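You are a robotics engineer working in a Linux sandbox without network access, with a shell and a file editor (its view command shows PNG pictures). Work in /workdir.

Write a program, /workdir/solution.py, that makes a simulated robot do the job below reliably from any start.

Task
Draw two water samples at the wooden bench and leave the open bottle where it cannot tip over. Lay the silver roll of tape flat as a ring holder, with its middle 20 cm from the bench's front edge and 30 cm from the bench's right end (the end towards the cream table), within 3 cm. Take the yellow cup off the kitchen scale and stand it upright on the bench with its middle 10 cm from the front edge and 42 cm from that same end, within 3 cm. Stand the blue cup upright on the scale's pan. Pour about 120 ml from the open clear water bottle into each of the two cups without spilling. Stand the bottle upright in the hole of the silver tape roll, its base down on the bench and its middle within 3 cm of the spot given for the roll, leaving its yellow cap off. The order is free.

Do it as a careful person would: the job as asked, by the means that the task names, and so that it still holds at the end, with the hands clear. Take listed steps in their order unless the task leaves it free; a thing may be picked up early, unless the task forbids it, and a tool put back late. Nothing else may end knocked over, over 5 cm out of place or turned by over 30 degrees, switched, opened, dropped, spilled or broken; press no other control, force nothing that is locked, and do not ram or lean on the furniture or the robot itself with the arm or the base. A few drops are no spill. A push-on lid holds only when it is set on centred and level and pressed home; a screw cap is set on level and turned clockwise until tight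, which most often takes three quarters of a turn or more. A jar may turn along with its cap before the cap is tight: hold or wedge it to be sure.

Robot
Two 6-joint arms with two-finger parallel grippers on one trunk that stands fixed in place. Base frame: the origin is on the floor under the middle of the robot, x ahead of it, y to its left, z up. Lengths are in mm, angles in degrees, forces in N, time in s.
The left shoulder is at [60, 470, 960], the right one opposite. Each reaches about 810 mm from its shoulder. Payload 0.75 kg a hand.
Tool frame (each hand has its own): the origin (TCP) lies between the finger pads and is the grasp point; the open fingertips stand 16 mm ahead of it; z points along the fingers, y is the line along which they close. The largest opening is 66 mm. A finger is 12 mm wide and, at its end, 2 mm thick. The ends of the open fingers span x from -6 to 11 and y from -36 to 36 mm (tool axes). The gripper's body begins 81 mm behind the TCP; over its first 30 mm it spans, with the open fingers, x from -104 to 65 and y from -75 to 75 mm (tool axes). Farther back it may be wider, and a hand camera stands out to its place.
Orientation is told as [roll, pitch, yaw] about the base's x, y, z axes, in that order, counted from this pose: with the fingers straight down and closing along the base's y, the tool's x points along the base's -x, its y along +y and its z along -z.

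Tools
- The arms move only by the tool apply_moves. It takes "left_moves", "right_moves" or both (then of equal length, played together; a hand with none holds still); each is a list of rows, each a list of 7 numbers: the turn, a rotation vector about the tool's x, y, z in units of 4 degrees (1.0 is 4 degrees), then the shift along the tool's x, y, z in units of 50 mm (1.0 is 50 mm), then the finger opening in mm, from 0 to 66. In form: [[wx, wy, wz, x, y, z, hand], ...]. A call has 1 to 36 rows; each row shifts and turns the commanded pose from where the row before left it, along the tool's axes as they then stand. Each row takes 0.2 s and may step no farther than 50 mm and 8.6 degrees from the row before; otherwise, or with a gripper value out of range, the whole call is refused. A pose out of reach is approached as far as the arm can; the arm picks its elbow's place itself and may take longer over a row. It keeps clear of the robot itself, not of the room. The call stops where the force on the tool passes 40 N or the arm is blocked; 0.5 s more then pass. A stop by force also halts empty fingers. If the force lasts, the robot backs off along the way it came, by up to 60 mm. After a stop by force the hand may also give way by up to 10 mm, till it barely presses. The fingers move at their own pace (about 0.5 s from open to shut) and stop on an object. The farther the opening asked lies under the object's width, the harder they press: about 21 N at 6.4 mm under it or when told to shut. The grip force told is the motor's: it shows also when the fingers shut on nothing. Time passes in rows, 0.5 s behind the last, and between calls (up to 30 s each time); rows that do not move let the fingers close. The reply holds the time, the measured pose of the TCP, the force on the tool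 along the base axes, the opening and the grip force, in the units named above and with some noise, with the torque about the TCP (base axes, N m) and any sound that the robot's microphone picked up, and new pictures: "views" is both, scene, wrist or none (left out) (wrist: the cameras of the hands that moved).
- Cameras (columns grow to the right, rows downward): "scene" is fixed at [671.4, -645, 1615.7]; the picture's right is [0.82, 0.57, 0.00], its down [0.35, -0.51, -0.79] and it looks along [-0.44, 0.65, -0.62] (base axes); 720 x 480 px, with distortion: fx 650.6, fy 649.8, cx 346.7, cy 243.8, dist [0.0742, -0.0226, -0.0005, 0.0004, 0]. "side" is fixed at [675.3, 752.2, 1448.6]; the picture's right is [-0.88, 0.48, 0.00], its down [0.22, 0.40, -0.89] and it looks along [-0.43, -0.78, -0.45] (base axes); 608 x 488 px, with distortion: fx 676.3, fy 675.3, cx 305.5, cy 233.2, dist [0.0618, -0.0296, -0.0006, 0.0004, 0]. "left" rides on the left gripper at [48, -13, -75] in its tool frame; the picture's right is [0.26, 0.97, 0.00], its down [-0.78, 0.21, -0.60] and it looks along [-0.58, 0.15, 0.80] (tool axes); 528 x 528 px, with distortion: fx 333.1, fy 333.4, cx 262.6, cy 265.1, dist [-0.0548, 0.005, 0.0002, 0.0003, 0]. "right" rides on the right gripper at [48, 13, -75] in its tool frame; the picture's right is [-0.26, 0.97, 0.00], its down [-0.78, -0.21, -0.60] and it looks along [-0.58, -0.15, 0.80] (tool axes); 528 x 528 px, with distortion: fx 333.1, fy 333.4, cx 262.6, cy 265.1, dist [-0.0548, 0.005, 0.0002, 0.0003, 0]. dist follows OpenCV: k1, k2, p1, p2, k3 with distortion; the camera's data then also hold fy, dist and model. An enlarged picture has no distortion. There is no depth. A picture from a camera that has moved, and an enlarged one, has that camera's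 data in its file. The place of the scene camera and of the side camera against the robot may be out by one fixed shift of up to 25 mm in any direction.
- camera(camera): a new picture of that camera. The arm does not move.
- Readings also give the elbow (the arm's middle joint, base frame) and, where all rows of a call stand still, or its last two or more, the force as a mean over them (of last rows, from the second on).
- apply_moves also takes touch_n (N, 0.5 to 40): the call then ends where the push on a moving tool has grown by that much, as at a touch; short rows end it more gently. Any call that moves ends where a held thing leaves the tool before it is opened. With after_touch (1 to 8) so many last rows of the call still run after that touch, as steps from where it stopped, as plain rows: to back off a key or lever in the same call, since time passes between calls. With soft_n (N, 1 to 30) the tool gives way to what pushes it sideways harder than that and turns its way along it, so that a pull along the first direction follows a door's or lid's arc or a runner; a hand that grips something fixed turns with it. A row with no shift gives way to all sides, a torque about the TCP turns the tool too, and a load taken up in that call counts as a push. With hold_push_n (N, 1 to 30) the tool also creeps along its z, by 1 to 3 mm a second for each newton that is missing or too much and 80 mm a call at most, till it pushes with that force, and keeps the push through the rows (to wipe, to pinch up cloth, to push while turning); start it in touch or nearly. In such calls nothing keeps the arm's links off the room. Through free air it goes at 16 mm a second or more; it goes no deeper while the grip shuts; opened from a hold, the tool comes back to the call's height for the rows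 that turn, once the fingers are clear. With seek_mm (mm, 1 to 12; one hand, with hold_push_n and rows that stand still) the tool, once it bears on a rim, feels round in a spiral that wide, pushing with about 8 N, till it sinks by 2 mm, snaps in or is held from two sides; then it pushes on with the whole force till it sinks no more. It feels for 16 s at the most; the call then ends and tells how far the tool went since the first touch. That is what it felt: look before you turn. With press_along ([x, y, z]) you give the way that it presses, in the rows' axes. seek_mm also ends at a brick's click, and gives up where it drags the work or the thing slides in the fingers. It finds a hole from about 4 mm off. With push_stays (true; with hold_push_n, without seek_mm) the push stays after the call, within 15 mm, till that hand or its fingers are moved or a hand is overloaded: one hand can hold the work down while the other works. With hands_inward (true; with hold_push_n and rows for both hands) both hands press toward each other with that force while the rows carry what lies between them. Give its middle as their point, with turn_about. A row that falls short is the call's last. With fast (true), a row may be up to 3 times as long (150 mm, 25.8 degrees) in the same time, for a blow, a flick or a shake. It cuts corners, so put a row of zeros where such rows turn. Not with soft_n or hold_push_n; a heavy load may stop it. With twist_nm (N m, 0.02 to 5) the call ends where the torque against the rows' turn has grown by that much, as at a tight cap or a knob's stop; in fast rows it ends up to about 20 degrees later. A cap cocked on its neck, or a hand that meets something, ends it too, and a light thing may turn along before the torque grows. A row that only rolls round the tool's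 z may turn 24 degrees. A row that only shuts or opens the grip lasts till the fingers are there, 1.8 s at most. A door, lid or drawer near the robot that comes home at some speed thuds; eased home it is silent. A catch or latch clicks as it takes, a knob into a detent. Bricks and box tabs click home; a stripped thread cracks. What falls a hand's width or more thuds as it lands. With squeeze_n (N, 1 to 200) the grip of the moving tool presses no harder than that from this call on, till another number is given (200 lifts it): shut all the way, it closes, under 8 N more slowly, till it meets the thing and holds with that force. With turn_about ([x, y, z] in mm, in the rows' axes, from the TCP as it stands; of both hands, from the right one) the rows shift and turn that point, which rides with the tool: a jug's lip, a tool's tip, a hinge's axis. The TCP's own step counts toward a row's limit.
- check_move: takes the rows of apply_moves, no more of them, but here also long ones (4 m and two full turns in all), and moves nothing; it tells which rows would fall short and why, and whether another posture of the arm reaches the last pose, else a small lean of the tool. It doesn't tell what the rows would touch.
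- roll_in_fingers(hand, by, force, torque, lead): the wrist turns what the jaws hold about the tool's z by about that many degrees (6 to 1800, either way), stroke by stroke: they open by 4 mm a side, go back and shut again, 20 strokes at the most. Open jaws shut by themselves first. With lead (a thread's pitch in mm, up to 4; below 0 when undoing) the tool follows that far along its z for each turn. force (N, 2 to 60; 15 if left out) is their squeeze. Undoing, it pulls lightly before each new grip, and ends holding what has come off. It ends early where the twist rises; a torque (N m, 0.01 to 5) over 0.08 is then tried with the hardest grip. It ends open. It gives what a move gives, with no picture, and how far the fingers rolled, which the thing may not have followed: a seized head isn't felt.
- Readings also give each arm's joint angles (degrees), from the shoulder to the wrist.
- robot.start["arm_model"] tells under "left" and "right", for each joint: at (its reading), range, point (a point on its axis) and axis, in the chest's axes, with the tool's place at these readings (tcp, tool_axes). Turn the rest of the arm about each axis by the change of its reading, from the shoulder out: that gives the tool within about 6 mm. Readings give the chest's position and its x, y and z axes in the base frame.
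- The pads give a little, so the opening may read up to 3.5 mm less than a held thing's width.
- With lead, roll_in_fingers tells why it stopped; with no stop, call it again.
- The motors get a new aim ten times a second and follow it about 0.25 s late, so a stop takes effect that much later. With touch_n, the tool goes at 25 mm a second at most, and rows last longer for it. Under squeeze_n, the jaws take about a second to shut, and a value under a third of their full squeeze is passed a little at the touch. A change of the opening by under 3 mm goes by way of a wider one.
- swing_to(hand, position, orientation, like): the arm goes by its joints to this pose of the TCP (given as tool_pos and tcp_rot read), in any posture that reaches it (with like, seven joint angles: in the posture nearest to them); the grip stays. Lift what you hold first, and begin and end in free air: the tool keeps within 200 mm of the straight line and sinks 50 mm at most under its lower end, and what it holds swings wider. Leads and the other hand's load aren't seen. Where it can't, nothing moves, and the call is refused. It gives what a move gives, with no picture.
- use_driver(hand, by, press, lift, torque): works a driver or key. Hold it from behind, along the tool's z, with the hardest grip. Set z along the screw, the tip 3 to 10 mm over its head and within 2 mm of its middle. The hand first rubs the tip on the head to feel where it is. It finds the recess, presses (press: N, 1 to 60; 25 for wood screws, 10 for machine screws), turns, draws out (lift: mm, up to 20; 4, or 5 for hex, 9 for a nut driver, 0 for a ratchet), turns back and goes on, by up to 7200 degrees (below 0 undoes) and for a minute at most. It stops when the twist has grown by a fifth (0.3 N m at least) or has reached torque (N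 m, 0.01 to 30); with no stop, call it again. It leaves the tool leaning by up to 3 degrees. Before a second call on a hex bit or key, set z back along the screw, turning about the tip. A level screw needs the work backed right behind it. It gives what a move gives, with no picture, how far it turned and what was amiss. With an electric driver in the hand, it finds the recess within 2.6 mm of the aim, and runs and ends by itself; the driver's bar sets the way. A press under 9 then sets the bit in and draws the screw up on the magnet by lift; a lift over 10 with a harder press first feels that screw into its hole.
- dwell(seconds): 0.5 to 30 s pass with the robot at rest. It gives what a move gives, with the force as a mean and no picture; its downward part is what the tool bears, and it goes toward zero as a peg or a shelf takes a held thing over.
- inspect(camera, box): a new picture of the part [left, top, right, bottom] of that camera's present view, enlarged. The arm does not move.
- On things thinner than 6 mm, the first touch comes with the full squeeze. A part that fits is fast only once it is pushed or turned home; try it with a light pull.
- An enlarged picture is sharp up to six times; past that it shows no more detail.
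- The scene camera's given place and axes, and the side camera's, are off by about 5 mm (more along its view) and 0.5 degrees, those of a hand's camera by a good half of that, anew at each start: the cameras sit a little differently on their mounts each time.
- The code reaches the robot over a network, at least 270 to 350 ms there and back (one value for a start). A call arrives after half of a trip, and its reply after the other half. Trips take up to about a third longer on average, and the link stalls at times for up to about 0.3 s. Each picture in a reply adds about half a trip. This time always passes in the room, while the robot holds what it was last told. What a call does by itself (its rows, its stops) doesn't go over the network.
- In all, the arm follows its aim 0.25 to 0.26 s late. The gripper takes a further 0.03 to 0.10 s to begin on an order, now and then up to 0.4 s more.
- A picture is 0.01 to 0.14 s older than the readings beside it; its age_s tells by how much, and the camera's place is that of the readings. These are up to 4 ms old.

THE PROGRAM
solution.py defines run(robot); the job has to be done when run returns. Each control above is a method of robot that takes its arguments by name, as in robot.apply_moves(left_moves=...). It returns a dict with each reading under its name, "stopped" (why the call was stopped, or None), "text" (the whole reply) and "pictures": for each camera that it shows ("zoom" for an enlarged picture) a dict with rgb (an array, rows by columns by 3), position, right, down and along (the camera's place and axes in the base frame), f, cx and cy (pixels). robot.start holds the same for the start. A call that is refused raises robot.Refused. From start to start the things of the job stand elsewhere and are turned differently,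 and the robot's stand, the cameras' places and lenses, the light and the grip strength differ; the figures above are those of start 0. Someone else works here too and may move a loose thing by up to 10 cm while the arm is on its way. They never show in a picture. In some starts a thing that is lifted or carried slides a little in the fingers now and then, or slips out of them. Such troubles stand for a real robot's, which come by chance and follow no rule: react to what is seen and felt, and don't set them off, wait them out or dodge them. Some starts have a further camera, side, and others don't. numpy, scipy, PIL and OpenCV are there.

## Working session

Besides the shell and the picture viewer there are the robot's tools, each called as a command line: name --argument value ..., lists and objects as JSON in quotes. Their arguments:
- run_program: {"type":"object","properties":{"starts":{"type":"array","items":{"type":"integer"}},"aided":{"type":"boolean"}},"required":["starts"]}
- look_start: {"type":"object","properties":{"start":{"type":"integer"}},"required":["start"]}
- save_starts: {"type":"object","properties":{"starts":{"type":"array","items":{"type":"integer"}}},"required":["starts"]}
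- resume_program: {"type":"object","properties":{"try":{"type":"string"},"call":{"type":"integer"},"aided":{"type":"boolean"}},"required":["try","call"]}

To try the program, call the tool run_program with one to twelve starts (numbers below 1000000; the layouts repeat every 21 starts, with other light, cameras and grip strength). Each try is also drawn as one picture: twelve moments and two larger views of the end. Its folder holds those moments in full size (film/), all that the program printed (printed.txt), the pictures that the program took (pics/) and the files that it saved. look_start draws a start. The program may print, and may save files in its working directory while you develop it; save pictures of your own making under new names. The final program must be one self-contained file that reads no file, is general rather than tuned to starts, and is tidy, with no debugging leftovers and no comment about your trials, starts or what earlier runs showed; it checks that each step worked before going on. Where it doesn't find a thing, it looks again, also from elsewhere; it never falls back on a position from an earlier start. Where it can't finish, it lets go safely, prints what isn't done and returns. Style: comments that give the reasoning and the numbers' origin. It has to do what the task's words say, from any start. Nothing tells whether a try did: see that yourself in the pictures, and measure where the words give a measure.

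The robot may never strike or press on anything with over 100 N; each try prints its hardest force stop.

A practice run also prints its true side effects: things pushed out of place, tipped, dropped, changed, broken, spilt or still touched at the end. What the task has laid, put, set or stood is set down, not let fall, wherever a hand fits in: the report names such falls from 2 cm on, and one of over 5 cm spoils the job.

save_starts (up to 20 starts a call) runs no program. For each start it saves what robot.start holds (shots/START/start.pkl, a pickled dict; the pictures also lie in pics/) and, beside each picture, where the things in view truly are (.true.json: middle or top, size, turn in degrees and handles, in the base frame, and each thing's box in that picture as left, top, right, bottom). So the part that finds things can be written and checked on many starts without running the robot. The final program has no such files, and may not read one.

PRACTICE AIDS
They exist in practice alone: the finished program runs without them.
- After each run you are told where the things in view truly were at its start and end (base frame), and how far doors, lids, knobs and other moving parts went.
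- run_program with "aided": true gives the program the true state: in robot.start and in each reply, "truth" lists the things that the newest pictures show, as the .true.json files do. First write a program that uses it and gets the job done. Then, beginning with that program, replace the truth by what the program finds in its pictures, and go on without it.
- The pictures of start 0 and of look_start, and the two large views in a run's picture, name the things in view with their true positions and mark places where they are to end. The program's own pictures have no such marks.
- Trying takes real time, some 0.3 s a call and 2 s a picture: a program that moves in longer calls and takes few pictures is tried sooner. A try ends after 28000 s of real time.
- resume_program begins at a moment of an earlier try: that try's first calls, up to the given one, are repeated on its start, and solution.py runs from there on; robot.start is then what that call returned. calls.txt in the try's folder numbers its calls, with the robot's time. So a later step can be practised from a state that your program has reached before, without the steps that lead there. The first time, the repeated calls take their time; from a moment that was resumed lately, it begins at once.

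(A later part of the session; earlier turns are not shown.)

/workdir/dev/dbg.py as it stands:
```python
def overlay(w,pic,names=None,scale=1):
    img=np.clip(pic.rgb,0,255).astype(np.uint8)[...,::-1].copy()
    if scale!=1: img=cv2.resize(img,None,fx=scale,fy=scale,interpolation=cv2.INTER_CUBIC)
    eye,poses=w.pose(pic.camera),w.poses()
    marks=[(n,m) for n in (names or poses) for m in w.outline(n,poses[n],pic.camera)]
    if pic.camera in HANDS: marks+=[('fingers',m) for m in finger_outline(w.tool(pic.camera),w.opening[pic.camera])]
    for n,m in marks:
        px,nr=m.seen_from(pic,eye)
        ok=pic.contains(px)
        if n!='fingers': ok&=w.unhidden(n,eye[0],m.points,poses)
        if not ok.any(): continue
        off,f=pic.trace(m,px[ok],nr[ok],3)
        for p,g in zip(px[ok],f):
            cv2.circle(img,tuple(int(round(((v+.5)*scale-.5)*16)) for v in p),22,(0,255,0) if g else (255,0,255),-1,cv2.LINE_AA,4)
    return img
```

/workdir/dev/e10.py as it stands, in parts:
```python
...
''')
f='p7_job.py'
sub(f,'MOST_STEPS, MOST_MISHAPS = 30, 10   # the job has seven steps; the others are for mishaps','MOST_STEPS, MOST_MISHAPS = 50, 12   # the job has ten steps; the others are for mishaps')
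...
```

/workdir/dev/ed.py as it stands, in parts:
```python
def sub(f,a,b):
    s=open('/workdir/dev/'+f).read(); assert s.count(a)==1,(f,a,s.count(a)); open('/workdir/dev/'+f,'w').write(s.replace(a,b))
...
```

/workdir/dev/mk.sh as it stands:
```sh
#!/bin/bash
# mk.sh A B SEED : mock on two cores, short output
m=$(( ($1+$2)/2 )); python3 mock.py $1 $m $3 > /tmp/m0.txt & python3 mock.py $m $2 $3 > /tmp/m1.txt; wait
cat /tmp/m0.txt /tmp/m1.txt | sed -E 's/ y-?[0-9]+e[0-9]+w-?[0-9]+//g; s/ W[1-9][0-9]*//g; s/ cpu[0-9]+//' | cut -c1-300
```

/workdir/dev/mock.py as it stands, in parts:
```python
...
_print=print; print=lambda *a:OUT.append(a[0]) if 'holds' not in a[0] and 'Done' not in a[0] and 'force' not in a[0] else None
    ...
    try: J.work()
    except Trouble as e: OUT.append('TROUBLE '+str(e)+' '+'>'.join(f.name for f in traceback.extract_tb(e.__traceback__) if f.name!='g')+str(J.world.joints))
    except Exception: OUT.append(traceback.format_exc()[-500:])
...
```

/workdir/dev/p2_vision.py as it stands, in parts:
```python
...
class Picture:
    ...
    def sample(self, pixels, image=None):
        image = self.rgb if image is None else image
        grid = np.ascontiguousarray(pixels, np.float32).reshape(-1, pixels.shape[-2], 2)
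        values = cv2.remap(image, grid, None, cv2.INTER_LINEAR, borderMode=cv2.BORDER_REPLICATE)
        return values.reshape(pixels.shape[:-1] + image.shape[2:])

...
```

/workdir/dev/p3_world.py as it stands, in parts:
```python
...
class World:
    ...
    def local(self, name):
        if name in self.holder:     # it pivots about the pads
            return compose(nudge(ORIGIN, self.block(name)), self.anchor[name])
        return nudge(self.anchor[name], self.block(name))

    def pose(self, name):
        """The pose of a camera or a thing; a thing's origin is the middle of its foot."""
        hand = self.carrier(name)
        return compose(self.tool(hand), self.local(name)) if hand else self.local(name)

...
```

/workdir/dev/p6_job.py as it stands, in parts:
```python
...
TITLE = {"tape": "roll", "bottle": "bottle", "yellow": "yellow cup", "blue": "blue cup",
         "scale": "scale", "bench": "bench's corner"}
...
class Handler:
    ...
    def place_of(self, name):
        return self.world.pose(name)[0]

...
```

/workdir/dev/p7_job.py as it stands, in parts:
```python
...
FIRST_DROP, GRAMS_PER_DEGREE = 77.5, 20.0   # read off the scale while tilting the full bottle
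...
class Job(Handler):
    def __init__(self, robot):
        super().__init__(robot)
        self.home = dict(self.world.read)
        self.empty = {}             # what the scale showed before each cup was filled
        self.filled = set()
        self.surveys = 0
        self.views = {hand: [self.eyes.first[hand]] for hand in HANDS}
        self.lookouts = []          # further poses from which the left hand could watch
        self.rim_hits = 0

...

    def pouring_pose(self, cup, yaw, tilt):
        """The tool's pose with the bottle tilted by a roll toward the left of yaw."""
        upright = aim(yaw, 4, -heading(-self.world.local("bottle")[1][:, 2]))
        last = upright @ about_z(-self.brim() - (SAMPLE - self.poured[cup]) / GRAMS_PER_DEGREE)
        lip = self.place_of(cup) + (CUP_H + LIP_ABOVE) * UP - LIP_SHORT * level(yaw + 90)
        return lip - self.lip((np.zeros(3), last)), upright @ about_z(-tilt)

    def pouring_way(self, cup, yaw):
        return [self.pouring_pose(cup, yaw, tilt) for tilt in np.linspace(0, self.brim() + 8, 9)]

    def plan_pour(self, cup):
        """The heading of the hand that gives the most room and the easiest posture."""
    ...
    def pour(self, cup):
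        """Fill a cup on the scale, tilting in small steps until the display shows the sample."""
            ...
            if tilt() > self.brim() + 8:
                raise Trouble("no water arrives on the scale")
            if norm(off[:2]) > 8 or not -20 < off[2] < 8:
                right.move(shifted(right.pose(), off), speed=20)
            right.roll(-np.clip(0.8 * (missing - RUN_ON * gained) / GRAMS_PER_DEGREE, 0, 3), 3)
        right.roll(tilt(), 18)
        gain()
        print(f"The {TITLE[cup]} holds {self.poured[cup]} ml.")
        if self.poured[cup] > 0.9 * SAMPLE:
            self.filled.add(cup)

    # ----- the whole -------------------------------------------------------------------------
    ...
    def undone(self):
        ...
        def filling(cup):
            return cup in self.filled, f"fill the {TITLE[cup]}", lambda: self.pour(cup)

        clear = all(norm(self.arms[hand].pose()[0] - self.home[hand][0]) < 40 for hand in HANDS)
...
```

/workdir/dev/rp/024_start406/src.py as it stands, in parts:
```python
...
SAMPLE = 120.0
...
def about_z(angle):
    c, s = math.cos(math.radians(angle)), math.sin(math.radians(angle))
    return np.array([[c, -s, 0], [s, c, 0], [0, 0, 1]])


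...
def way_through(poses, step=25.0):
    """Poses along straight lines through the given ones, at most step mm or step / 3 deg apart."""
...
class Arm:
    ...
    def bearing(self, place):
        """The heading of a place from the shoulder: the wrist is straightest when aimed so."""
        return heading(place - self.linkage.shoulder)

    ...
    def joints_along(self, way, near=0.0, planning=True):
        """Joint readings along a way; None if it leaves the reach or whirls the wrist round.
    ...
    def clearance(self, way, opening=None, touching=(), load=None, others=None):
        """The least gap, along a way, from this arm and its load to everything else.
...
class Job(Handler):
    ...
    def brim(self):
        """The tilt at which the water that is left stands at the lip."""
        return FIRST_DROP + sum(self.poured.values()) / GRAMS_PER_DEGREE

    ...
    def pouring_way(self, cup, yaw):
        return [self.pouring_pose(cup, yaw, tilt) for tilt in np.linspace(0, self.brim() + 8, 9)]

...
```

```bash
cd /workdir/dev; export OMP_NUM_THREADS=1 OPENBLAS_NUM_THREADS=1; grep -n "TROUBLE" /tmp/m0.txt /tmp/m1.txt | cut -c1-900
```

```text
/tmp/m0.txt:2:1 [ 298. -450.]  Sr Sl Sl Sr Sr |tape -1,88,44 !r.straddl.grip |tape -1,88,44 y28e54w86 |pour Sr Sr W16 !r.carry.lift |pour W16 y21e75w-36 |holster W2 y36e118w-31 |yellow 1,66,-39 y-40e53w68 !l.lower |yellow y-40e53w68 |blue 1,66,-54 !l.carry.lift |blue y-37e56w70 |pour W16 y20e70w-34 !r.roll |pour TROUBLE there is no room to pour into the blue cup <module>>work><lambda>>pour>plan_pour{'left': array([ 40.,  25.,  47.,   0., 103.,  -2.]), 'right': array([ 49.,  35.,  73.,  58., -25., -54.])} {} 208s 95c cpu10
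/tmp/m0.txt:8:7 [ 298. -500.]  Sr Sl Sl Sr Sr |tape -1,88,36 !r.straddl.approac.travel |tape -1,88,36 y32e63w82 |pour Sr Sr !r.reach_r.approac.travel |pour !r.reach_r.approac.travel |pour !l.watch.travel |pour W14 y15e87w-43 !r.roll |pour W14 y15e87w-43 |holster W1 y32e124w-33 |yellow -1,50,-42 y-58e55w49 |blue 1,58,-58 y-41e56w61 |pour W14 y22e83w-32 !r.roll |pour TROUBLE there is no room to pour into the blue cup <module>>work><lambda>>pour>plan_pour{'left': array([44., 11., 73.,  1., 76., -2.]), 'right': array([ 44.,  28.,  85.,  39., -24., -35.])} {} 207s 91c cpu13
/tmp/m1.txt:2:11 [ 298. -500.]  Sr Sl Sl !r.survey.swing.sweep Sr |tape -1,88,39 y32e63w82 |pour Sr Sr W14 y23e87w-34 !r.roll |pour TROUBLE there is no room to pour into the yellow cup <module>>work><lambda>>pour>plan_pour{'left': array([45., 10., 74.,  1., 75., -2.]), 'right': array([ 46.,  28.,  89.,  40., -28., -35.])} {} 103s 43c cpu4
/tmp/m1.txt:8:17 [ 298. -500.]  Sr Sl Sl Sr Sr |tape -1,88,39 !r.straddl.grip |tape -1,88,39 !r.straddl.approac.travel |tape -1,88,39 !r.straddl.grip |tape -1,88,39 y32e63w82 |pour Sr Sr !l.watch.travel |pour W14 y27e87w-30 !r.roll |pour TROUBLE there is no room to pour into the yellow cup <module>>work><lambda>>pour>plan_pour{'left': array([45., 10., 74.,  1., 75., -2.]), 'right': array([ 45.,  29.,  87.,  34., -25., -30.])} {} 118s 57c cpu7
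/tmp/m1.txt:9:18 [ 248. -450.]  Sr Sl Sl Sr Sr |tape -1,88,49 y40e68w80 !r.lower |tape y40e68w80 !r.release |pour Sr Sr W18 y17e83w-47 !r.roll |pour TROUBLE there is no room to pour into the yellow cup <module>>work><lambda>>pour>plan_pour{'left': array([45., 15., 63.,  0., 97., -2.]), 'right': array([ 58.,  28.,  87.,  62., -39., -53.])} {} 106s 44c cpu5
```

```bash
cd /workdir/dev; export OMP_NUM_THREADS=1 OPENBLAS_NUM_THREADS=1; sed -e 's/^    except Trouble as e: /    except Trouble as e:\n        exec(open("dbg_pp.py").read())\n        /' mock.py > mock_dbg.py
cat > dbg_pp.py <<'E'
right=J.arms['right']; cup='yellow' if 'yellow' not in J.filled else 'blue'
_print('poured',J.poured,'brim',J.brim(),'holder',J.world.holder,'local',J.world.local('bottle'), 'left', J.arms['left'].pose()[0], J.home['left'][0])
b=right.bearing(J.place_of(cup))
for yaw in b+np.arange(-40,31,8):
    way=J.pouring_way(cup,yaw); w=way_through(way); path=right.joints_along(w)
    _print(round(yaw), None if path is None else (path[0],path[-1]), right.clearance(w,others=[J.home['left']]), [round(right.clearance([p],others=[J.home['left']])) for p in way])
E
STOP=0.05 python3 mock_dbg.py 11 12
```

```text
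poured {'yellow': 118, 'blue': 0} brim 83.4 holder {'bottle': 'right'} local (array([102.,   0.,   7.]), array([[-0., -0., -1.],
       [-1.,  1.,  0.],
       [ 1.,  1., -0.]])) left [ 399.  132. 1085.] [ 300.  470. 1159.]
11 (array([ 55.,  31.,  87.,  69., -48., -56.]), array([  55.,   31.,   87.,   69.,  -48., -147.])) -0.1815136665109094 [25, 25, 25, 25, 25, 25, 23, 12, 0]
19 (array([ 51.,  30.,  88.,  58., -38., -49.]), array([  51.,   30.,   88.,   58.,  -38., -140.])) -0.1815136665109094 [16, 25, 25, 25, 25, 25, 23, 12, 0]
27 (array([ 47.,  31.,  87.,  43., -30., -37.]), array([  47.,   31.,   87.,   43.,  -30., -129.])) -0.1815136665109094 [16, 25, 25, 25, 25, 25, 23, 12, 0]
35 (array([ 43.,  32.,  83.,  21., -23., -19.]), array([  43.,   32.,   83.,   21.,  -23., -111.])) -0.1815136665109094 [16, 13, 25, 25, 25, 25, 23, 12, 0]
43 (array([ 40.,  35.,  78.,  -9., -20.,   8.]), array([ 40.,  35.,  78.,  -9., -20., -83.])) -0.1815136665109094 [16, 12, 25, 25, 25, 25, 23, 12, 0]
51 (array([ 37.,  39.,  71., -41., -21.,  38.]), array([ 37.,  39.,  71., -41., -21., -53.])) -0.1815136665109094 [16, 12, 12, 25, 25, 25, 23, 12, 0]
59 (array([ 35.,  45.,  61., -66., -26.,  62.]), array([ 35.,  45.,  61., -66., -26., -30.])) -0.1815136665109094 [16, 12, 15, 25, 25, 25, 23, 12, 0]
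67 (array([ 34.,  52.,  47., -84., -34.,  80.]), array([ 34.,  52.,  47., -84., -34., -11.])) -0.1815136665109094 [16, 12, 25, 25, 25, 25, 23, 12, 0]
75 None -0.1815136665109094 [16, 12, 25, 25, 25, 25, 23, 12, 0]
11 [ 298. -500.]  Sr Sl Sl !r.survey.swing.sweep Sr |tape -1,88,39 y32e63w82 |pour Sr Sr W14 y23e87w-34 !r.roll |pour TROUBLE there is no room to pour into the yellow cup <module>>work><lambda>>pour>plan_pour{'left': array([45., 10., 74.,  1., 75., -2.]), 'right': array([ 46.,  28.,  89.,  40., -28., -35.])} {} 103s 43c cpu5
```

```bash
cd /workdir/dev; export OMP_NUM_THREADS=1 OPENBLAS_NUM_THREADS=1; python3 - <<'E'
from ed import sub, cut
f='p7_job.py'
sub(f,'''        self.filled = set()
''','')
sub(f,'''    def pouring_pose(self, cup, yaw, tilt):''','''    def last_tilt(self, cup):
        """The tilt at which a cup will have got its sample."""
        return self.brim() + (SAMPLE - self.poured[cup]) / GRAMS_PER_DEGREE

    def pouring_pose(self, cup, yaw, tilt):''')
sub(f,'''        last = upright @ about_z(-self.brim() - (SAMPLE - self.poured[cup]) / GRAMS_PER_DEGREE)
''','''        last = upright @ about_z(-self.last_tilt(cup))
''')
sub(f,'''        return [self.pouring_pose(cup, yaw, tilt) for tilt in np.linspace(0, self.brim() + 8, 9)]
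''','''        return [self.pouring_pose(cup, yaw, tilt)
                for tilt in np.linspace(0, self.last_tilt(cup) + 2, 9)]
''')
sub(f,'''        if self.poured[cup] > 0.9 * SAMPLE:
            self.filled.add(cup)
''','')
sub(f,'''            return cup in self.filled, f"fill the {TITLE[cup]}", lambda: self.pour(cup)
''','''            return self.poured[cup] > 0.9 * SAMPLE, f"fill the {TITLE[cup]}", lambda: self.pour(cup)
''')
E
grep -n "filled" p*.py tail.py dbg.py mock.py; rm mock_dbg.py dbg_pp.py; time STOP=0.05 ./mk.sh 0 20 | sed -E 's/ \|[a-z]+( -?[0-9]+,[0-9]+,-?[0-9]+)?//g; s/ S[rl]//g'
```

```text
p1_geom.py:4:watches the pouring. Each cup is filled while it stands on the kitchen scale, so that the
p7_job.py:33:        self.empty = {}             # what the scale showed before each cup was filled
0 [ 298. -450.]  !l.survey.swing.sweep !r.straddl !r.recover.release !r.straddl !r.roll !r. !l.watch.travel !r.carry.lift {} 2
1 [ 298. -450.]  !r.straddl.grip !r.carry.lift !l.lower !l.carry.lift !r.roll {} 247s 109c
2 [ 248. -550.]  !l.grip !l.release !l.watch.travel !r.carry !l.watch.travel !r.roll !r.carry {} 271s 121c
3 [ 248. -500.]  !r.reach_r.approac.travel.swing.s !r.reach_r {} 231s 101c
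4 [ 248. -500.]  !l.carry {} 225s 95c
5 [ 298. -450.]  !r.straddl.approac.travel !r.grip !r.recover.release !r.roll !l.release !r.withdra.travel.swing.sweep {} 260s 117c
6 [ 298. -500.]  !r.carry.lift !r.lower !l.straddl.approac.travel {} 233s 101c
7 [ 298. -500.]  !r.straddl.approac.travel !r.reach_r.approac.travel !r.reach_r.approac.travel !l.watch.travel !r.roll !r.roll !r.lower !r.recover
8 [ 248. -450.]  !r.reach_r.approac.travel {} 237s 100c
9 [ 248. -500.]  !r.straddl.approac.travel !r.straddl.grip !l.grip !l.grip !l.carry.lift !r.roll {} 275s 124c
10 [ 298. -450.]  !r.withdra.travel.swing.sweep {} 230s 95c
11 [ 298. -500.]  !r.survey.swing.sweep !r.roll !r.lower !r. !l.straddl.approac.travel !l.lower !l.lower !l.carry.lift !r.roll !r.withd
12 [ 248. -450.]  !r.straddl !l.watch.travel {} 239s 105c
13 [ 248. -500.]  !r.straddl.approac.travel !r.reach_r.approac.travel !l.release.grip !l.release {} 226s 97c
14 [ 248. -500.]  !r.reach_r !r.recover.release !r.lower !l.release !r.roll !r.roll !r.withdra.release {} 282s 122c
15 [ 298. -450.]  !r.survey.swing.sweep !r.carry !r.roll !r.roll !l.lower !r.withdra.release.grip {} 274s 116c
16 [ 298. -450.]  !r.survey.swing.sweep !r.straddl.approac.travel !r.lower {} 238s 103c
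17 [ 298. -500.]  !r.straddl.grip !r.straddl.approac.travel !r.straddl.grip !l.watch.travel !r.roll !r.carry !l.straddl.approac.travel !l.str
18 [ 248. -450.]  !r.lower !r.release !r.roll !r.roll !l.straddl.approac.travel !l.straddl.approac.travel !l.straddl.approac.travel !l.straddl.grip
19 [ 248. -450.]  !r.reach_r.approac.travel.swing.s !r.lower !l.lower !l.lower !r. !r.roll {} 275s 121c
real	2m5.624s
user	3m53.078s
sys	0m0.346s
```

```bash
cd /workdir/dev; cat p3_world.py
```

```text
# ---------------------------------------------------------------------------------------------
# What is where: one Kalman filter over the arms' errors, the cameras' errors and the things
# ---------------------------------------------------------------------------------------------
HANDS = ("left", "right")
JOINT_PLAY = 0.15       # degrees that constant joint offsets leave unexplained
STANDING = np.array([1, 1, 0, 0, 0, 0.0])   # a round thing on a level support has two freedoms
IN_FINGERS = np.array([3, 2, 3, 2, 2.5, 2])     # how a thing may shift as the fingers shut
SLIDING = np.array([2, 0.3, 2, 0.7, 2, 0.3])    # afterward it moves mostly in the pads' plane
ORIGIN = np.zeros(3), np.eye(3)
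REACHES = (12, 8, 5, 3, 3)      # how many pixels off an outline is sought, round by round
FAR_REACHES = (30, 20) + REACHES
MATCHED = 3.0           # pixels by which an outline matched as a whole may still be off
SHARED = 0.35           # how much of a point's error all the points of its mark have in common
LIKELY = 0.2            # share of an outline that must match before a place is tried out


def camera_pose(data):
    u, _, v = np.linalg.svd(np.array([data["right"], data["down"], data["along"]], float).T)
    return np.array(data["position"], float), u @ v


def read_pose(reply, hand):
    axes = Rotation.from_euler("xyz", reply[hand + "_tcp_rot"], degrees=True).as_matrix()
    return np.array(reply[hand + "_tool_pos"], float), axes @ FINGERS_DOWN


class World:
    """The filter's state is a set of named blocks of six numbers, each a small correction."""

    def __init__(self, start):
        self.state, self.cov, self.slot = np.zeros(0), np.zeros((0, 0)), {}
        self.linkage = {hand: Linkage(start, hand) for hand in HANDS}
        self.joints, self.read, self.opening = {}, {}, {}
        self.anchor = {}    # the pose that each block of a camera or a thing corrects
        self.holder = {}    # the hand that a thing is in; its anchor is then in that hand's axes
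        self.load = {hand: 0.0 for hand in HANDS}
        self.balance = {}
        for camera, data in start["pictures"].items():
            if camera in HANDS:
                self.anchor[camera] = compose(invert(read_pose(start, camera)), camera_pose(data))
                self.reset(camera, [2.5] * 3 + [0.25] * 3)
                self.reset((camera, "offsets"), [1.5, 2, 2, 3, 2.5, 3])
                self.reset((camera, "play"), [JOINT_PLAY] * 6)
                self.reset((camera, "give"), [0, 0.3, 0.3, 0.7, 0.7, 0.7])  # degrees per N m
                self.reset((camera, "base"), [1.5] * 3 + [0.15] * 3)
            else:
                self.anchor[camera] = camera_pose(data)
                self.reset(camera, [13] * 3 + [0.4] * 3)
        self.note(start)

    def reset(self, key, spread):
        """Start a block anew, at zero and with this uncertainty."""
        if key not in self.slot:
            self.slot[key] = np.arange(len(self.state), len(self.state) + 6)
            self.state, self.cov = np.pad(self.state, (0, 6)), np.pad(self.cov, (0, 6))
        self.state[self.slot[key]] = 0
        self.cov[self.slot[key]] = self.cov[:, self.slot[key]] = 0
        self.loosen(key, spread)

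    def loosen(self, key, spread):
        self.cov[self.slot[key], self.slot[key]] += np.square(spread)

    def block(self, key):
        return self.state[self.slot[key]]

    def note(self, reply):
        """Take over a reply's readings. The joints' play is forgotten as the arm moves on."""
        for hand in HANDS:
            joints = np.array(reply[hand + "_joint angles"])[Linkage.JOINTS]
            kept = math.exp(-norm(joints - self.joints.get(hand, joints)) / 40)
            play = self.slot[hand, "play"]
            self.state[play] *= kept
            self.cov[play] *= kept
            self.cov[:, play] *= kept
            self.loosen((hand, "play"), JOINT_PLAY * math.sqrt(1 - kept * kept))
            self.joints[hand], self.read[hand] = joints, read_pose(reply, hand)
            self.opening[hand] = reply[hand + "_opening"]

    # ----- poses -----------------------------------------------------------------------------

    def joint_errors(self, hand, joints):
        """True minus read angles: offsets, play, and the give under the held weight."""
        errors = self.block((hand, "offsets")) + self.block((hand, "play"))
        if self.load[hand]:
            torque = self.linkage[hand].torque(joints, self.load[hand], own_weight=False)
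            errors += self.block((hand, "give")) * torque
        return errors

    def base_error(self, hand):
        shoulder = self.linkage[hand].shoulder, np.eye(3)
        return compose(nudge(shoulder, self.block((hand, "base"))), invert(shoulder))

    def tool(self, hand):
        """Where the tool truly is."""
        forward, joints = self.linkage[hand].forward, self.joints[hand]
        true = forward(joints + self.joint_errors(hand, joints))[0]
        finer = compose(invert(forward(joints)[0]), self.read[hand])  # angles read only to 0.1
        return compose(self.base_error(hand), compose(true, finer))

    def joints_for(self, hand, pose, near):
        """The joint readings at which the tool truly has this pose; None if out of reach."""
        joints = self.linkage[hand].inverse(compose(invert(self.base_error(hand)), pose), near)
        return None if joints is None else joints - self.joint_errors(hand, joints)

    def balls(self, hand, pose=None, opening=None):
        """Middles and radii of balls that cover an arm, now or at another pose of its tool."""
        pose = pose or self.tool(hand)
        finger = FINGER_BALLS + [0, (self.opening[hand] if opening is None else opening) / 2, 0, 0]
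        local = np.vstack([finger, finger * [1, -1, 1, 1], BODY_BALLS,
                           np.r_[self.anchor[hand][0] - 5 * UP, HAND_CAMERA_R]])
        linkage = self.linkage[hand]
        joints = linkage.inverse(pose, 0)
        shoulder, _, elbow, wrist = linkage.forward(
            self.joints[hand] if joints is None else joints)[1][:4]
        links = np.vstack([np.linspace(elbow, shoulder, 4, False), np.linspace(wrist, elbow, 6)])
        return (np.vstack([pose[0] + local[:, :3] @ pose[1].T, links]),
                np.r_[local[:, 3], np.full(len(links), LINK_R)])

    def knows(self, name):
        return name in self.anchor

    def carrier(self, name):
        return name if name in HANDS else self.holder.get(name)

    def local(self, name):
        if name in self.holder:     # it pivots about the pads
            return compose(nudge(ORIGIN, self.block(name)), self.anchor[name])
        return nudge(self.anchor[name], self.block(name))

    def pose(self, name):
        """The pose of a camera or a thing; a thing's origin is the middle of its foot."""
        hand = self.carrier(name)
        return compose(self.tool(hand), self.local(name)) if hand else self.local(name)

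    def put(self, name, pose, spread):
        self.holder.pop(name, None)
        self.anchor[name] = pose
        self.reset(name, spread)

    def stand(self, name, place, spread):
        """Note a round thing as standing upright at a place, on the bench or on the scale."""
        self.put(name, (self.on_support(place), np.eye(3)), STANDING * spread)

    def take(self, name, hand):
        self.put(name, compose(invert(self.tool(hand)), self.pose(name)), IN_FINGERS)
        self.holder[name] = hand

    def on_support(self, places):
        """These places with the height of what lies under them."""
        places = np.array(places, float)
        height = np.full(places.shape[:-1], BENCH_Z)
        if self.knows("scale"):
            middle, axes = self.pose("scale")
            local = (places[..., :2] - middle[:2]) @ axes[:2, :2]
            height += SCALE_H * (abs(local) < SCALE_HALF).all(-1)
        return np.concatenate([places[..., :2], height[..., None]], -1)

    def spot(self, name, local):
        """A place given in the bench's or the scale's own axes."""
        return self.on_support(compose(self.pose(name), (np.r_[local, 0], np.eye(3)))[0])

    def sensitivity(self, pose_of, name):
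        """How a pose shifts and turns with each number of the state (6 rows)."""
        hand = self.carrier(name)
        keys = [name] + [(hand, part) for part in ("offsets", "play", "give", "base") if hand]
        before, rows = pose_of(name), np.zeros((6, len(self.state)))
        for i in np.concatenate([self.slot[key] for key in keys]):
            if self.cov[i, i] > 0:
                self.state[i] += 0.01
                after = pose_of(name)
                self.state[i] -= 0.01
                skew = after[1] @ before[1].T
                spin = np.degrees([skew[2, 1], skew[0, 2], skew[1, 0]])
                rows[:, i] = np.r_[after[0] - before[0], spin] / 0.01
        return rows

    # ----- pictures --------------------------------------------------------------------------

    def picture(self, camera, data):
        """A balanced picture; a camera's balance comes from its first good view of the wood."""
        if camera in HANDS:
            self.read[camera] = compose(camera_pose(data), invert(self.anchor[camera]))
        if camera not in self.balance:
            raw = Picture(camera, data, np.ones(3))
            x, y = np.meshgrid(np.arange(250, 800, 8), np.arange(-500, 500, 8))
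            pixels = raw.project(self.pose(camera), np.stack([x, y, 0 * x + BENCH_Z], -1))
            rgb = raw.sample(pixels)[raw.contains(pixels)]
            rgb = rgb[(rgb[:, 0] > 80) & (abs(rgb[:, 0] / (rgb[:, 2] + 1) - 1.52) < 0.35)]
            if len(rgb) < 300:
                return raw
            self.balance[camera] = WOOD / np.median(rgb, 0)
        return Picture(camera, data, self.balance[camera])

    def outline(self, name, pose, camera):
        eye = self.pose(camera)[0]
        if name in LOOSE:
            return round_outline(name, pose, eye, self.holder.get(name) == camera)
        return scale_outline(pose) if name == "scale" else bench_outline(pose, eye)

    def unhidden(self, name, eye, points, poses):
        """Which points of a thing have no other thing in front of them."""
        free = np.ones(points.shape[:-1], bool)
        for other, pose in poses.items():
            if other != name and other in SOLIDS:
                free &= ~behind(eye, points, pose, SOLIDS[other])
        return free

    def poses(self):
        return {name: self.pose(name) for name in LOOSE + ("scale", "bench") if self.knows(name)}

    def slopes(self, picture, name, points, normals, sensitivity):
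        """How far points of a thing move along these normals: per mm, and with the state."""
        pose_of, name = (self.tool, picture.camera) if name == "fingers" else (self.pose, name)
        eye = self.pose(picture.camera)
        moved = picture.project(eye, points + 0.1 * np.eye(3)[:, None])
        pull = ((moved - picture.project(eye, points)) * normals).sum(-1).T / 0.1
        own, camera = (np.c_[pull, np.radians(np.cross(points - of(key)[0], pull))]
                       @ sensitivity(of, key)
                       for of, key in ((pose_of, name), (self.pose, picture.camera)))
        return norm(pull), own - camera

    def match(self, picture, name, sensitivity):
        """Slide a thing's whole outline over a picture, if it may be too far off for tracing.

        Returns the shifts in pixels, how many points fit at each, and a shift's sensitivity.
        """
        eye, poses = self.pose(picture.camera), self.poses()
        middle = poses[name][0] + SOLIDS[name][-1][2] / 2 * poses[name][1][:, 2]
        if (middle - eye[0]) @ eye[1][:, 2] < 150:  # from close by, its shape changes as well
            return None
        rows = self.slopes(picture, name, np.array([middle] * 2), np.eye(2), sensitivity)[1]
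        spans = np.minimum(3.5 * np.sqrt(np.diag(rows @ self.cov @ rows.T) + MATCHED ** 2), 100)
        if spans.max() < 1.5 * REACHES[0]:
            return None
        shifts = np.array(list(itertools.product(*(np.arange(-s, s, 3) for s in spans))))
        fitting = np.zeros(len(shifts))
        for mark in self.outline(name, poses[name], picture.camera):
            if mark.colour:
                pixels, normals = mark.seen_from(picture, eye)
                shown = mark.valid & self.unhidden(name, eye[0], mark.points, poses)
                fitting += picture.agreement(mark, pixels + shifts[:, None], normals, 4) @ shown
        return shifts, fitting, rows

    def rough_in(self, pictures, names, sensitivity):
        """Bring outlines that are far off within reach of tracing.

        A single match may be false. So each takes the lead once and narrows the search for the
        others, and the lead with the most support wins.
        """
        matches = list(filter(None, (self.match(picture, name, sensitivity) for picture in pictures
                                     for name in names if name in LOOSE)))

        def led_by(first):
            support, step, cov = 0, np.zeros_like(self.state), self.cov
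            for shifts, fitting, rows in matches[first:] + matches[:first]:
                weight = np.linalg.inv(rows @ cov @ rows.T + MATCHED ** 2 * np.eye(2))
                off = shifts - rows @ step
                score = fitting - (off @ weight * off).sum(1) / 2
                if score.max() > 8:     # fewer points fit by chance
                    gain = cov @ rows.T @ weight
                    step, cov = step + gain @ off[score.argmax()], cov - gain @ rows @ cov
                    support += score.max()
            return support, step

        if matches:
            self.state = self.state + best_of(map(led_by, range(len(matches))))[1]

    def measure(self, picture, names, reach, sensitivity):
        """Trace the outlines in a picture: per name the offsets, their sensitivity and noise."""
        eye, poses = self.pose(picture.camera), self.poses()
        arms = [self.balls(hand) for hand in HANDS if hand != picture.camera]
        for name in names:
            if name == "fingers":
                if picture.camera not in HANDS or picture.camera in self.holder.values():
                    continue
                marks = finger_outline(self.tool(picture.camera), self.opening[picture.camera])
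            else:
                marks = self.outline(name, poses[name], picture.camera)
            for mark in marks:
                pixels, normals = mark.seen_from(picture, eye)
                shown = picture.contains(pixels) & mark.valid
                if name != "fingers" and shown.any():
                    shown &= self.unhidden(name, eye[0], mark.points, poses)
                    for middles, radii in arms:
                        shown &= ~behind_balls(eye[0], mark.points, middles, radii)
                if not shown.any():
                    continue
                points, pixels, normals = mark.points[shown], pixels[shown], normals[shown]
                # Near things are traced in steps of more than a pixel, to reach as far in mm.
                grain = np.clip(0.8 * picture.focal[0] / norm(points - eye[0]).mean(), 1, 5)
                offsets, found = picture.trace(mark, pixels, grain * normals, reach)
                covered = likeness("black", picture.sample((pixels - 2 * normals)[None]))[0] > 0.5
                pull, slope = self.slopes(picture, name, points, normals, sensitivity)
                # Neighbouring points err alike, so each counts for less than its own scatter.
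                noise = 1.5 * np.hypot(0.4, mark.slack * pull) / grain
                # Blur and glare also widen or shift a mark as a whole.
                shared = SHARED * noise[:, None] * np.c_[np.ones(len(normals)), normals]
                yield (name, offsets[found], slope[found] / grain, noise[found], shared[found],
                       (found | ~covered).sum())

    def solve(self, pictures, names, reaches):
        """The best state for these pictures, its covariance, and per name (fitting, expected).

        The filter itself is left as it was.
        """
        prior = self.state.copy()
        cov, sensitivity = self.cov, functools.cache(self.sensitivity)
        self.rough_in(pictures, names, sensitivity)
        tally = {name: np.zeros(2) for name in names}
        for reach in reaches:
            parts = [part for picture in pictures
                     for part in self.measure(picture, names, reach, sensitivity)]
            if not parts:
                break
            offsets, slope, noise = (np.concatenate([p[i] for p in parts]) for i in (1, 2, 3))
            wanted, left = offsets + slope @ (self.state - prior), offsets
            slope = np.c_[slope, block_diag(*(part[4] for part in parts))]
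            before = block_diag(self.cov, np.eye(3 * len(parts)))
            for _ in range(3):      # reweighting: points far from the rest are other edges
                weight = 1 / (noise ** 2 * (1 + (left / np.maximum(noise, reach / 4)) ** 2))
                info = slope.T @ (slope * weight[:, None])
                cov = before @ np.linalg.inv(np.eye(len(before)) + info @ before)
                step = cov @ slope.T @ (weight * wanted)
                left = wanted - slope @ step
            self.state, cov = prior + step[:len(prior)], cov[:len(prior), :len(prior)]
            tally = {name: np.zeros(2) for name in names}
            for name, offsets, _, noise, _, expected in parts:
                tally[name] += (abs(offsets) < 2 * noise).sum(), expected
        best, self.state = self.state, prior
        return best, (cov + cov.T) / 2, tally

    def fit(self, pictures, names=None, reaches=REACHES):
        """Update the filter from pictures. Returns the names seen and those missed in place."""
        names = list(names or self.poses())
        seen, missed = [], []
        while names:
            state, cov, tally = self.solve(pictures, names, reaches)
            share = {name: fitting / expected for name, (fitting, expected) in tally.items()
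                     if expected >= 12}
            worst = min(share, key=share.get, default=None)
            if worst is None or share[worst] > 0.5:
                self.state, self.cov = state, cov
                seen = [name for name in share if tally[name][0] >= 16]
                break
            names.remove(worst)     # it is not where it was, and must not drag the rest along
            missed.append(worst)
        return seen, missed

    def realign(self, hand, pictures, names, witnesses):
        """Correct an arm's calibration that has settled on wrong edges; False if all fits badly.

        The sign of it is that these things fit badly now, and that enough of them fit well once
        the arm is given room. A standing thing alone may just as well have been moved.
        """
        fitting, expected = sum(self.solve(pictures, names, REACHES)[2].values(), np.zeros(2))
        if expected < 25 or fitting > 0.65 * expected:
            return True
        before = self.cov.copy()
        self.loosen((hand, "offsets"), [1.5] * 6)
        for name in set(names) - set(self.holder):
            self.loosen(name, 4 * STANDING)
        state, cov, tally = self.solve(pictures, names, REACHES)
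        good = [count for count, of in tally.values() if count >= max(16, 0.6 * of)]
        if len(good) >= witnesses and sum(good) > fitting + 0.2 * expected:
            self.state, self.cov = state, cov
            return True
        self.cov = before
        return fitting > 0.35 * expected

    def let_slide(self, name, picture):
        """Seek a held thing anew in its own hand's picture, which the arm's errors don't affect.

        It may have slid along its axis, deeper between the pads, or pivoted about them. The fit
        starts from each of these; the further one is from the old seat, the better it must fit.
        The seat stays uncertain, for a fit to all cameras to follow. Returns whether it was found.
        """
        start, down = self.anchor[name], -self.local(name)[1][:, 2]
        moves = [np.r_[slide * down, 0, 0, 0] for slide in (0, -7, 7, 14, 21)]
        moves += [by * np.eye(6)[freedom] for freedom in (2, 4) for by in (-7, 7)]

        def seat(move):
            self.anchor[name] = compose(nudge(ORIGIN, move), start)
            state, _, tally = self.solve([picture], [name], (12, 6, 3, 3))
            rating = tally[name][0] - 2 * move.any() - norm(move) / 7
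            return rating, self.anchor[name], state[self.slot[name]], tally[name]

        self.loosen(name, SLIDING)
        _, self.anchor[name], block, (fitting, expected) = best_of(map(seat, moves))
        found = fitting >= max(16, expected / 2)
        if found:
            self.state[self.slot[name]] = block
        return found

    def rate(self, name, pictures, places, axes, step):
        """For places a step apart, the share of a thing's outline that the pictures show."""
        poses, scores = self.poses(), []
        for picture in pictures:
            eye = self.pose(picture.camera)
            total, count = np.zeros(len(places)), 0
            for mark in self.outline(name, (places, axes), picture.camera):
                if mark.colour:
                    distance = norm(mark.points - eye[0]).mean()
                    reach = np.clip(0.7 * step * picture.focal[0] / distance, 2.5, 12)
                    fit = picture.agreement(mark, *mark.seen_from(picture, eye), reach)
                    shown = mark.valid & self.unhidden(name, eye[0], mark.points, poses)
                    total, count = total + (fit * shown).sum(-1), count + mark.valid.sum(-1)
            scores.append(total / np.maximum(count, 30))    # a few points prove little
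        return (np.max(scores, 0) + np.mean(scores, 0)) / 2

    def search(self, name, pictures, middle, span, step, yaws=(0,), height=None):
        """The rating and the pose of the best place within span of a middle."""
        def best_near(middle, span, step, yaw, count):
            x, y = (m + np.arange(-s, s + 0.1, step) for m, s in zip(middle, span * np.ones(2)))
            places = self.on_support(list(itertools.product(x, y)))
            if height is not None:
                places[:, 2] = height
            scores = self.rate(name, pictures, places, about_z(yaw), step)
            for _ in range(count):
                best = scores.argmax()
                yield scores[best], places[best], yaw
                scores[norm(places - places[best]) < 3 * step] = -1

        # The grid is coarse enough to underrate the true place, so the best few are refined.
        peaks = [peak for yaw in yaws for peak in best_near(middle, span, step, yaw, 5)]
        peaks = sorted(peaks, key=lambda peak: -peak[0])[:5]
        score, place, yaw = best_of([next(best_near(place, step, step / 2, yaw, 1))
                                     for _, place, yaw in peaks])
        return score, (place, about_z(yaw))

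    def find(self, name, pictures, span=None):
        """Seek a thing within span of its last place, or wherever the arms could work on it."""
        if name == "bench":
            score, pose = self.search(name, pictures, (270, -500), 160, 8, range(-12, 13, 4))
            spread = [20, 20, 0, 0, 0, 3]
        elif name == "scale":       # the task says that the yellow cup starts on it
            middle = self.pose("scale" if span else "yellow")[0]
            score, pose = self.search(name, pictures, middle, span or 80, 6, range(-90, 91, 6),
                                      BENCH_Z)
            spread = [20, 20, 0, 0, 0, 4]
        elif span:
            score, pose = self.search(name, pictures, self.pose(name)[0], span, 5)
            spread = STANDING * 10
        else:
            height = BENCH_Z + SCALE_H if name == "yellow" and not self.knows("scale") else None
            score, pose = self.search(name, pictures, (450, -50), (260, 400), 6, height=height)
            spread = STANDING * 40
        if score > LIKELY:
            self.put(name, pose, spread)
        return score > LIKELY

    def locate(self, name, pictures, span=None):
        """Find a thing and fit its outline; if either fails, all is left as it was."""
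        before = copy.deepcopy((self.state, self.cov, self.slot, self.anchor, self.holder))
        if self.find(name, pictures, span) and name in self.fit(pictures, [name])[0]:
            return True
        self.state, self.cov, self.slot, self.anchor, self.holder = before
        return False
```

```bash
cd /workdir/dev; grep -c "" /tmp/m0.txt /tmp/m1.txt; grep -n "TROUBLE\|Error" /tmp/m0.txt /tmp/m1.txt | cut -c1-900; grep -o "{[^}]*} [0-9]*s [0-9]*c" /tmp/m0.txt /tmp/m1.txt; awk 'length>100{print FILENAME": "FNR": "length}' p[1-7]_*.py; cat p5_eyes.py; cat p1_geom.py
```

```text
/tmp/m0.txt:10
/tmp/m1.txt:10
/tmp/m0.txt:{} 271s 127c
/tmp/m0.txt:{} 247s 109c
/tmp/m0.txt:{} 271s 121c
/tmp/m0.txt:{} 231s 101c
/tmp/m0.txt:{} 225s 95c
/tmp/m0.txt:{} 260s 117c
/tmp/m0.txt:{} 233s 101c
/tmp/m0.txt:{} 255s 113c
/tmp/m0.txt:{} 237s 100c
/tmp/m0.txt:{} 275s 124c
/tmp/m1.txt:{} 230s 95c
/tmp/m1.txt:{} 252s 120c
/tmp/m1.txt:{} 239s 105c
/tmp/m1.txt:{} 226s 97c
/tmp/m1.txt:{} 282s 122c
/tmp/m1.txt:{} 274s 116c
/tmp/m1.txt:{} 238s 103c
/tmp/m1.txt:{} 250s 118c
/tmp/m1.txt:{} 297s 131c
/tmp/m1.txt:{} 275s 121c
p5_eyes.py: 68: 101
p7_job.py: 311: 101
# ---------------------------------------------------------------------------------------------
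# Looking
# ---------------------------------------------------------------------------------------------
STRAY = 130.0           # others move things by up to 100 mm
SIGHT = about_y(-19)[:, 2]  # in the tool's axes, the line of sight that the fingers hide least


class Eyes:
    """Takes pictures and keeps the World up to date with them."""

    def __init__(self, robot, world):
        self.robot, self.world = robot, world
        self.first = {camera: world.picture(camera, data)
                      for camera, data in robot.start["pictures"].items()}
        self.fixed = [camera for camera in self.first if camera not in HANDS]

    def snap(self, camera):
        return self.world.picture(camera, self.robot.camera(camera=camera)["pictures"][camera])

    def zoom(self, camera, point, radius):
        """An enlarged picture of what lies within radius of a point; None if it is out of view."""
        eye, whole = self.world.pose(camera), self.first[camera]
        middle = whole.project(eye, point)
        half = radius * whole.focal[0] / norm(point - eye[0])
        box = np.clip([middle - half, middle + half], 0, whole.size).astype(int)
        if (box[1] - box[0] < 0.7 * half).any() or (point - eye[0]) @ eye[1][:, 2] < 0:
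            return None
        reply = self.robot.inspect(camera=camera, box=box.ravel().tolist())
        return self.world.picture(camera, reply["pictures"]["zoom"])

    def take(self, cameras, point=None, radius=190):
        """Pictures from these cameras and, if a point is given, of it from the fixed ones."""
        zooms = [self.zoom(camera, point, radius) for camera in self.fixed if point is not None]
        return [self.snap(camera) for camera in cameras] + list(filter(None, zooms))

    def learn_mount(self, pictures):
        """See from where a hand's own fingers are in its pictures how its camera is mounted.

        Taking each pixel at its lightest removes dark things behind them that have like edges.
        """
        merged = copy.copy(pictures[0])
        merged.rgb = np.max([picture.rgb for picture in pictures], 0)
        self.world.fit([merged], ["fingers"])

    def study(self, pictures, afresh=None):
        """Fit all things, and seek those that have gone. Returns the names of the things seen.

        The thing named afresh is sought without trusting that it has stayed in its place.
        """
        world = self.world
        standing = [name for name in world.poses() if name not in world.holder]
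        for picture in pictures:
            if picture.camera in HANDS:
                world.realign(picture.camera, [picture], standing, witnesses=2)
        seen, missed = world.fit(pictures, [name for name in world.poses() if name != afresh])
        for name in missed + [afresh]:
            if name in LOOSE + ("scale",) and name not in world.holder:
                if world.locate(name, pictures, STRAY):
                    seen.append(name)
        return seen

    def viewpoint(self, hand, point, distance, yaw, down):
        """The tool's pose from which its camera has a point in plain view at this distance."""
        axes = aim(yaw, down)
        return point - axes @ (distance * SIGHT + self.world.local(hand)[0]), axes

    def viewpoints(self, arm, points, distance, others=None):
        """Poses for watching these points, the best first: roomy, steep and with nothing between."""
        world, middle, rated = self.world, np.mean(points, 0), []
        poses = world.poses()
        arms = [world.balls(arm.other, beside) for beside in others or [None]]
        for farther, off, down in itertools.product((0, 50, 110), (0, -20, 20, -40, 40),
                                                    (85, 70, 55, 40)):
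            pose = self.viewpoint(arm.hand, middle, distance + farther, arm.bearing(middle) + off,
                                  down)
            eye = compose(pose, world.local(arm.hand))[0]
            shown = world.unhidden(None, eye, points, poses)
            for middles, radii in arms:
                shown &= ~behind_balls(eye, points, middles, radii)
            room = arm.room([pose], others=others)
            if room > 10:
                rated.append((room + 60 * shown.mean() + (down - abs(off) - farther) / 10, pose))
        return [pose for _, pose in sorted(rated, key=lambda option: -option[0])]


"""Draw two water samples and stand the open bottle in the tape roll.

The right hand moves the tape roll and handles the bottle; the left hand moves the cups and
watches the pouring. Each cup is filled while it stands on the kitchen scale, so that the
display tells how much went in. All places come from outlines fitted to the pictures; the same
fit calibrates the cameras and the arms' joints as the work goes on.

Units: mm, degrees, grams, seconds. A pose is a pair (position, matrix of axes as columns).
"""
import contextlib
import copy
import functools
import itertools
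import math

import cv2
import numpy as np
from scipy.linalg import block_diag
from scipy.spatial.transform import Rotation

# ---------------------------------------------------------------------------------------------
# The job, from the task's words. Spots are (from the front edge, from the right end).
# ---------------------------------------------------------------------------------------------
TAPE_SPOT = (200.0, 300.0)
YELLOW_SPOT = (100.0, 420.0)
SAMPLE = 120.0

# ---------------------------------------------------------------------------------------------
# Sizes of the things, measured in pictures. Heights count from a thing's own foot.
# ---------------------------------------------------------------------------------------------
BENCH_Z = 900.0
CUP_FOOT_R, CUP_RIM_R, CUP_INNER_R, CUP_H = 28.4, 36.2, 34.5, 99.5
CUP_TAPER = math.degrees(math.atan2(CUP_RIM_R - CUP_FOOT_R, CUP_H))
TAPE_R, TAPE_HOLE_R, TAPE_H = 57.4, 38.0, 48.3
TAPE_CORE_R = 40.7                      # where the silver meets the brown cardboard core
BOTTLE_R, BOTTLE_H = 32.3, 213.0
LABEL_FOOT, LABEL_TOP = 62.9, 111.6     # the label's green band and its thin green line
RING_R, RING_H = 14.0, 199.0            # the yellow ring that the cap left on the neck
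LIP_R = 11.0
SCALE_HALF, SCALE_H = (110.0, 85.0), 18.0
PAN_MIDDLE = (18.0, 0.0)                # these three in the scale's axes, from its middle
DISPLAY_MIDDLE, DISPLAY_HALF = (-86.4, 0.0), (12.1, 30.0)
TARE_MIDDLE, TARE_R = (-86.4, -55.0), 9.3

# What each thing fills, as stacked cylinders (radius, bottom, top).
SOLIDS = {
    "tape": [(TAPE_R, 0, TAPE_H)],
    "yellow": [(32.5, 0, 50), (CUP_RIM_R, 50, CUP_H)],
    "blue": [(32.5, 0, 50), (CUP_RIM_R, 50, CUP_H)],
    "bottle": [(BOTTLE_R, 0, 152), (27, 152, 168), (22, 168, 182), (17, 182, BOTTLE_H)],
}
LOOSE = tuple(SOLIDS)

# Balls (x, y, z, radius in the tool's axes) that cover the gripper as described and as seen in
# the fixed cameras. A finger's y counts from its pad, the hand camera's toward its own side.
OPEN = 66.0
FINGER_BALLS = np.array([(3, 1, 13, 5), (2, 5, 0, 9), (0, 10, -20, 15), (-3, 15, -42, 20),
                         (-3, 17, -62, 22.0)])
BODY_BALLS = np.array([(0, -52, -88, 28), (0, 0, -88, 30), (0, 52, -88, 28), (-48, 0, -110, 30),
                       (-78, 0, -110, 30), (0, 0, -125, 38), (0, 0, -165, 38.0)])
HAND_CAMERA_R, LINK_R = 20.0, 38.0

# ---------------------------------------------------------------------------------------------
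# Geometry
# ---------------------------------------------------------------------------------------------
UP = np.array([0.0, 0.0, 1.0])
FINGERS_DOWN = np.diag([-1.0, 1.0, -1.0])   # the tool's axes at roll = pitch = yaw = 0


class Mishap(Exception):
    """A hand lost a thing, missed it or was stopped: the step is worth another try."""

    def __init__(self, hand, words):
        super().__init__(words)
        self.hand = hand


class Trouble(Exception):
    """A step can't be done."""


def best_of(options):
    """The (rating, ...) tuple with the highest rating."""
    return max(options, key=lambda option: option[0])


def norm(v):
    return np.linalg.norm(v, axis=-1)


def unit(v):
    return v / np.maximum(norm(v), 1e-9)[..., None]


def ramp(x, low, high):
    """0 at low, 1 at high, linear between."""
    return np.clip((x - low) / (high - low), 0, 1)


def wrap(angle):
    return (angle + 180) % 360 - 180


def turn(vector):
    """The rotation matrix of a rotation vector in degrees."""
    return cv2.Rodrigues(np.radians(np.asarray(vector, float)))[0]


def turn_between(before, after):
    """The rotation vector, in base axes, that takes one set of axes to another."""
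    return Rotation.from_matrix(after @ before.T).as_rotvec(degrees=True)


def about_y(angle):
    c, s = math.cos(math.radians(angle)), math.sin(math.radians(angle))
    return np.array([[c, 0, s], [0, 1, 0], [-s, 0, c]])


def about_z(angle):
    c, s = math.cos(math.radians(angle)), math.sin(math.radians(angle))
    return np.array([[c, -s, 0], [s, c, 0], [0, 0, 1]])


def heading(v):
    return math.degrees(math.atan2(v[1], v[0]))


def level(angle):
    """The horizontal unit vector of a heading."""
    return about_z(angle)[:, 0]


def lean(axes):
    """How far a thing's axis is from upright."""
    return math.degrees(math.acos(np.clip(axes[2, 2], -1, 1)))


def aim(yaw, down, roll=0.0):
    """Tool axes with the fingers pointing along yaw, so many degrees below the horizon."""
    return about_z(yaw) @ about_y(90 + down) @ about_z(roll)


def compose(a, b):
    return a[0] + a[1] @ b[0], a[1] @ b[1]


def invert(a):
    return -a[1].T @ a[0], a[1].T


def nudge(pose, twist):
    """A pose shifted by twist[:3] and turned about its own origin by twist[3:]."""
    return pose[0] + twist[:3], turn(twist[3:]) @ pose[1]


def shifted(pose, by):
    return pose[0] + by, pose[1]


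def between(a, b, share):
    return a[0] + (b[0] - a[0]) * share, turn(turn_between(a[1], b[1]) * share) @ a[1]


class Linkage:
    """One arm's kinematics: waist, shoulder, elbow and a three-joint wrist."""

    JOINTS = [0, 1, 3, 4, 5, 6]     # the readings list seven angles; the third never moves

    def __init__(self, start, hand):
        model = start["arm_model"][hand]
        point, at = np.array(model["point"]), np.array(model["at"])
        upper = point[3] - point[1]
        self.shoulder = point[1] + np.array(start["chest position"])
        self.upper, self.fore = norm(upper), norm(point[5] - point[3])
        self.hand = norm(np.array(model["tcp"]) - point[5])
        self.crank = math.degrees(math.atan2(upper[0], upper[2])) - at[1]
        mirror = math.copysign(1, model["axis"][0][2])
        self.sign = np.array([mirror, 1, 1, mirror, 1, mirror])
        self.limits = np.array(model["range"])[self.JOINTS]

    def forward(self, joints):
        """The tool's pose, and a point and the axis of each joint."""
        q = joints * self.sign
        waist = about_z(q[0])
        elbow = self.shoulder + waist @ about_y(q[1] + self.crank)[:, 2] * self.upper
        fore = waist @ about_y(q[1] + q[2]) @ about_z(q[3])
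        wrist = elbow + fore[:, 2] * self.fore
        tool = fore @ about_y(q[4]) @ about_z(q[5])
        points = np.array([self.shoulder, self.shoulder, elbow, wrist, wrist, wrist])
        axes = np.array([UP, waist[:, 1], waist[:, 1], fore[:, 2], fore[:, 1], tool[:, 2]])
        return (wrist + tool[:, 2] * self.hand, tool), points, axes * self.sign[:, None]

    def torque(self, joints, load, own_weight=True):
        """The torque on each joint, in N m, from a load at the TCP and from the arm's links."""
        (place, tool), points, axes = self.forward(joints)
        masses = [(load, place, 6)]     # grams, where, and how many joints bear it
        if own_weight:
            masses += [(800, points[2], 2), (700, points[3], 3), (800, place - 110 * tool[:, 2], 6)]
        return sum((np.cross(at - points, -9.81e-6 * grams * UP) * axes).sum(1)
                   * (np.arange(6) < count) for grams, at, count in masses)

    def inverse(self, pose, near):
        """Joint angles for a pose, elbow up and forearm rolled near this; None if out of reach."""
        wrist = pose[0] - pose[1][:, 2] * self.hand - self.shoulder
        a, b, c = self.upper, self.fore, norm(wrist)
        if not 0.3 * a < c < a + b:
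            return None
        waist = heading(wrist)
        rise = math.degrees(math.atan2(math.hypot(wrist[0], wrist[1]), wrist[2])
                            - math.acos((a * a + c * c - b * b) / (2 * a * c)))
        bend = 180 - math.degrees(math.acos((a * a + b * b - c * c) / (2 * a * b)))
        rest = (about_z(waist) @ about_y(rise + bend)).T @ pose[1]
        roll = heading(rest[:, 2])
        if abs(wrap(roll - near * self.sign[3])) > 90:
            roll = wrap(roll + 180)
        rest = about_z(-roll) @ rest
        pitch = math.degrees(math.atan2(rest[0, 2], rest[2, 2]))
        spin = math.degrees(math.atan2(rest[1, 0], rest[1, 1]))
        return self.sign * [waist, rise - self.crank, bend + self.crank, roll, pitch, spin]
```

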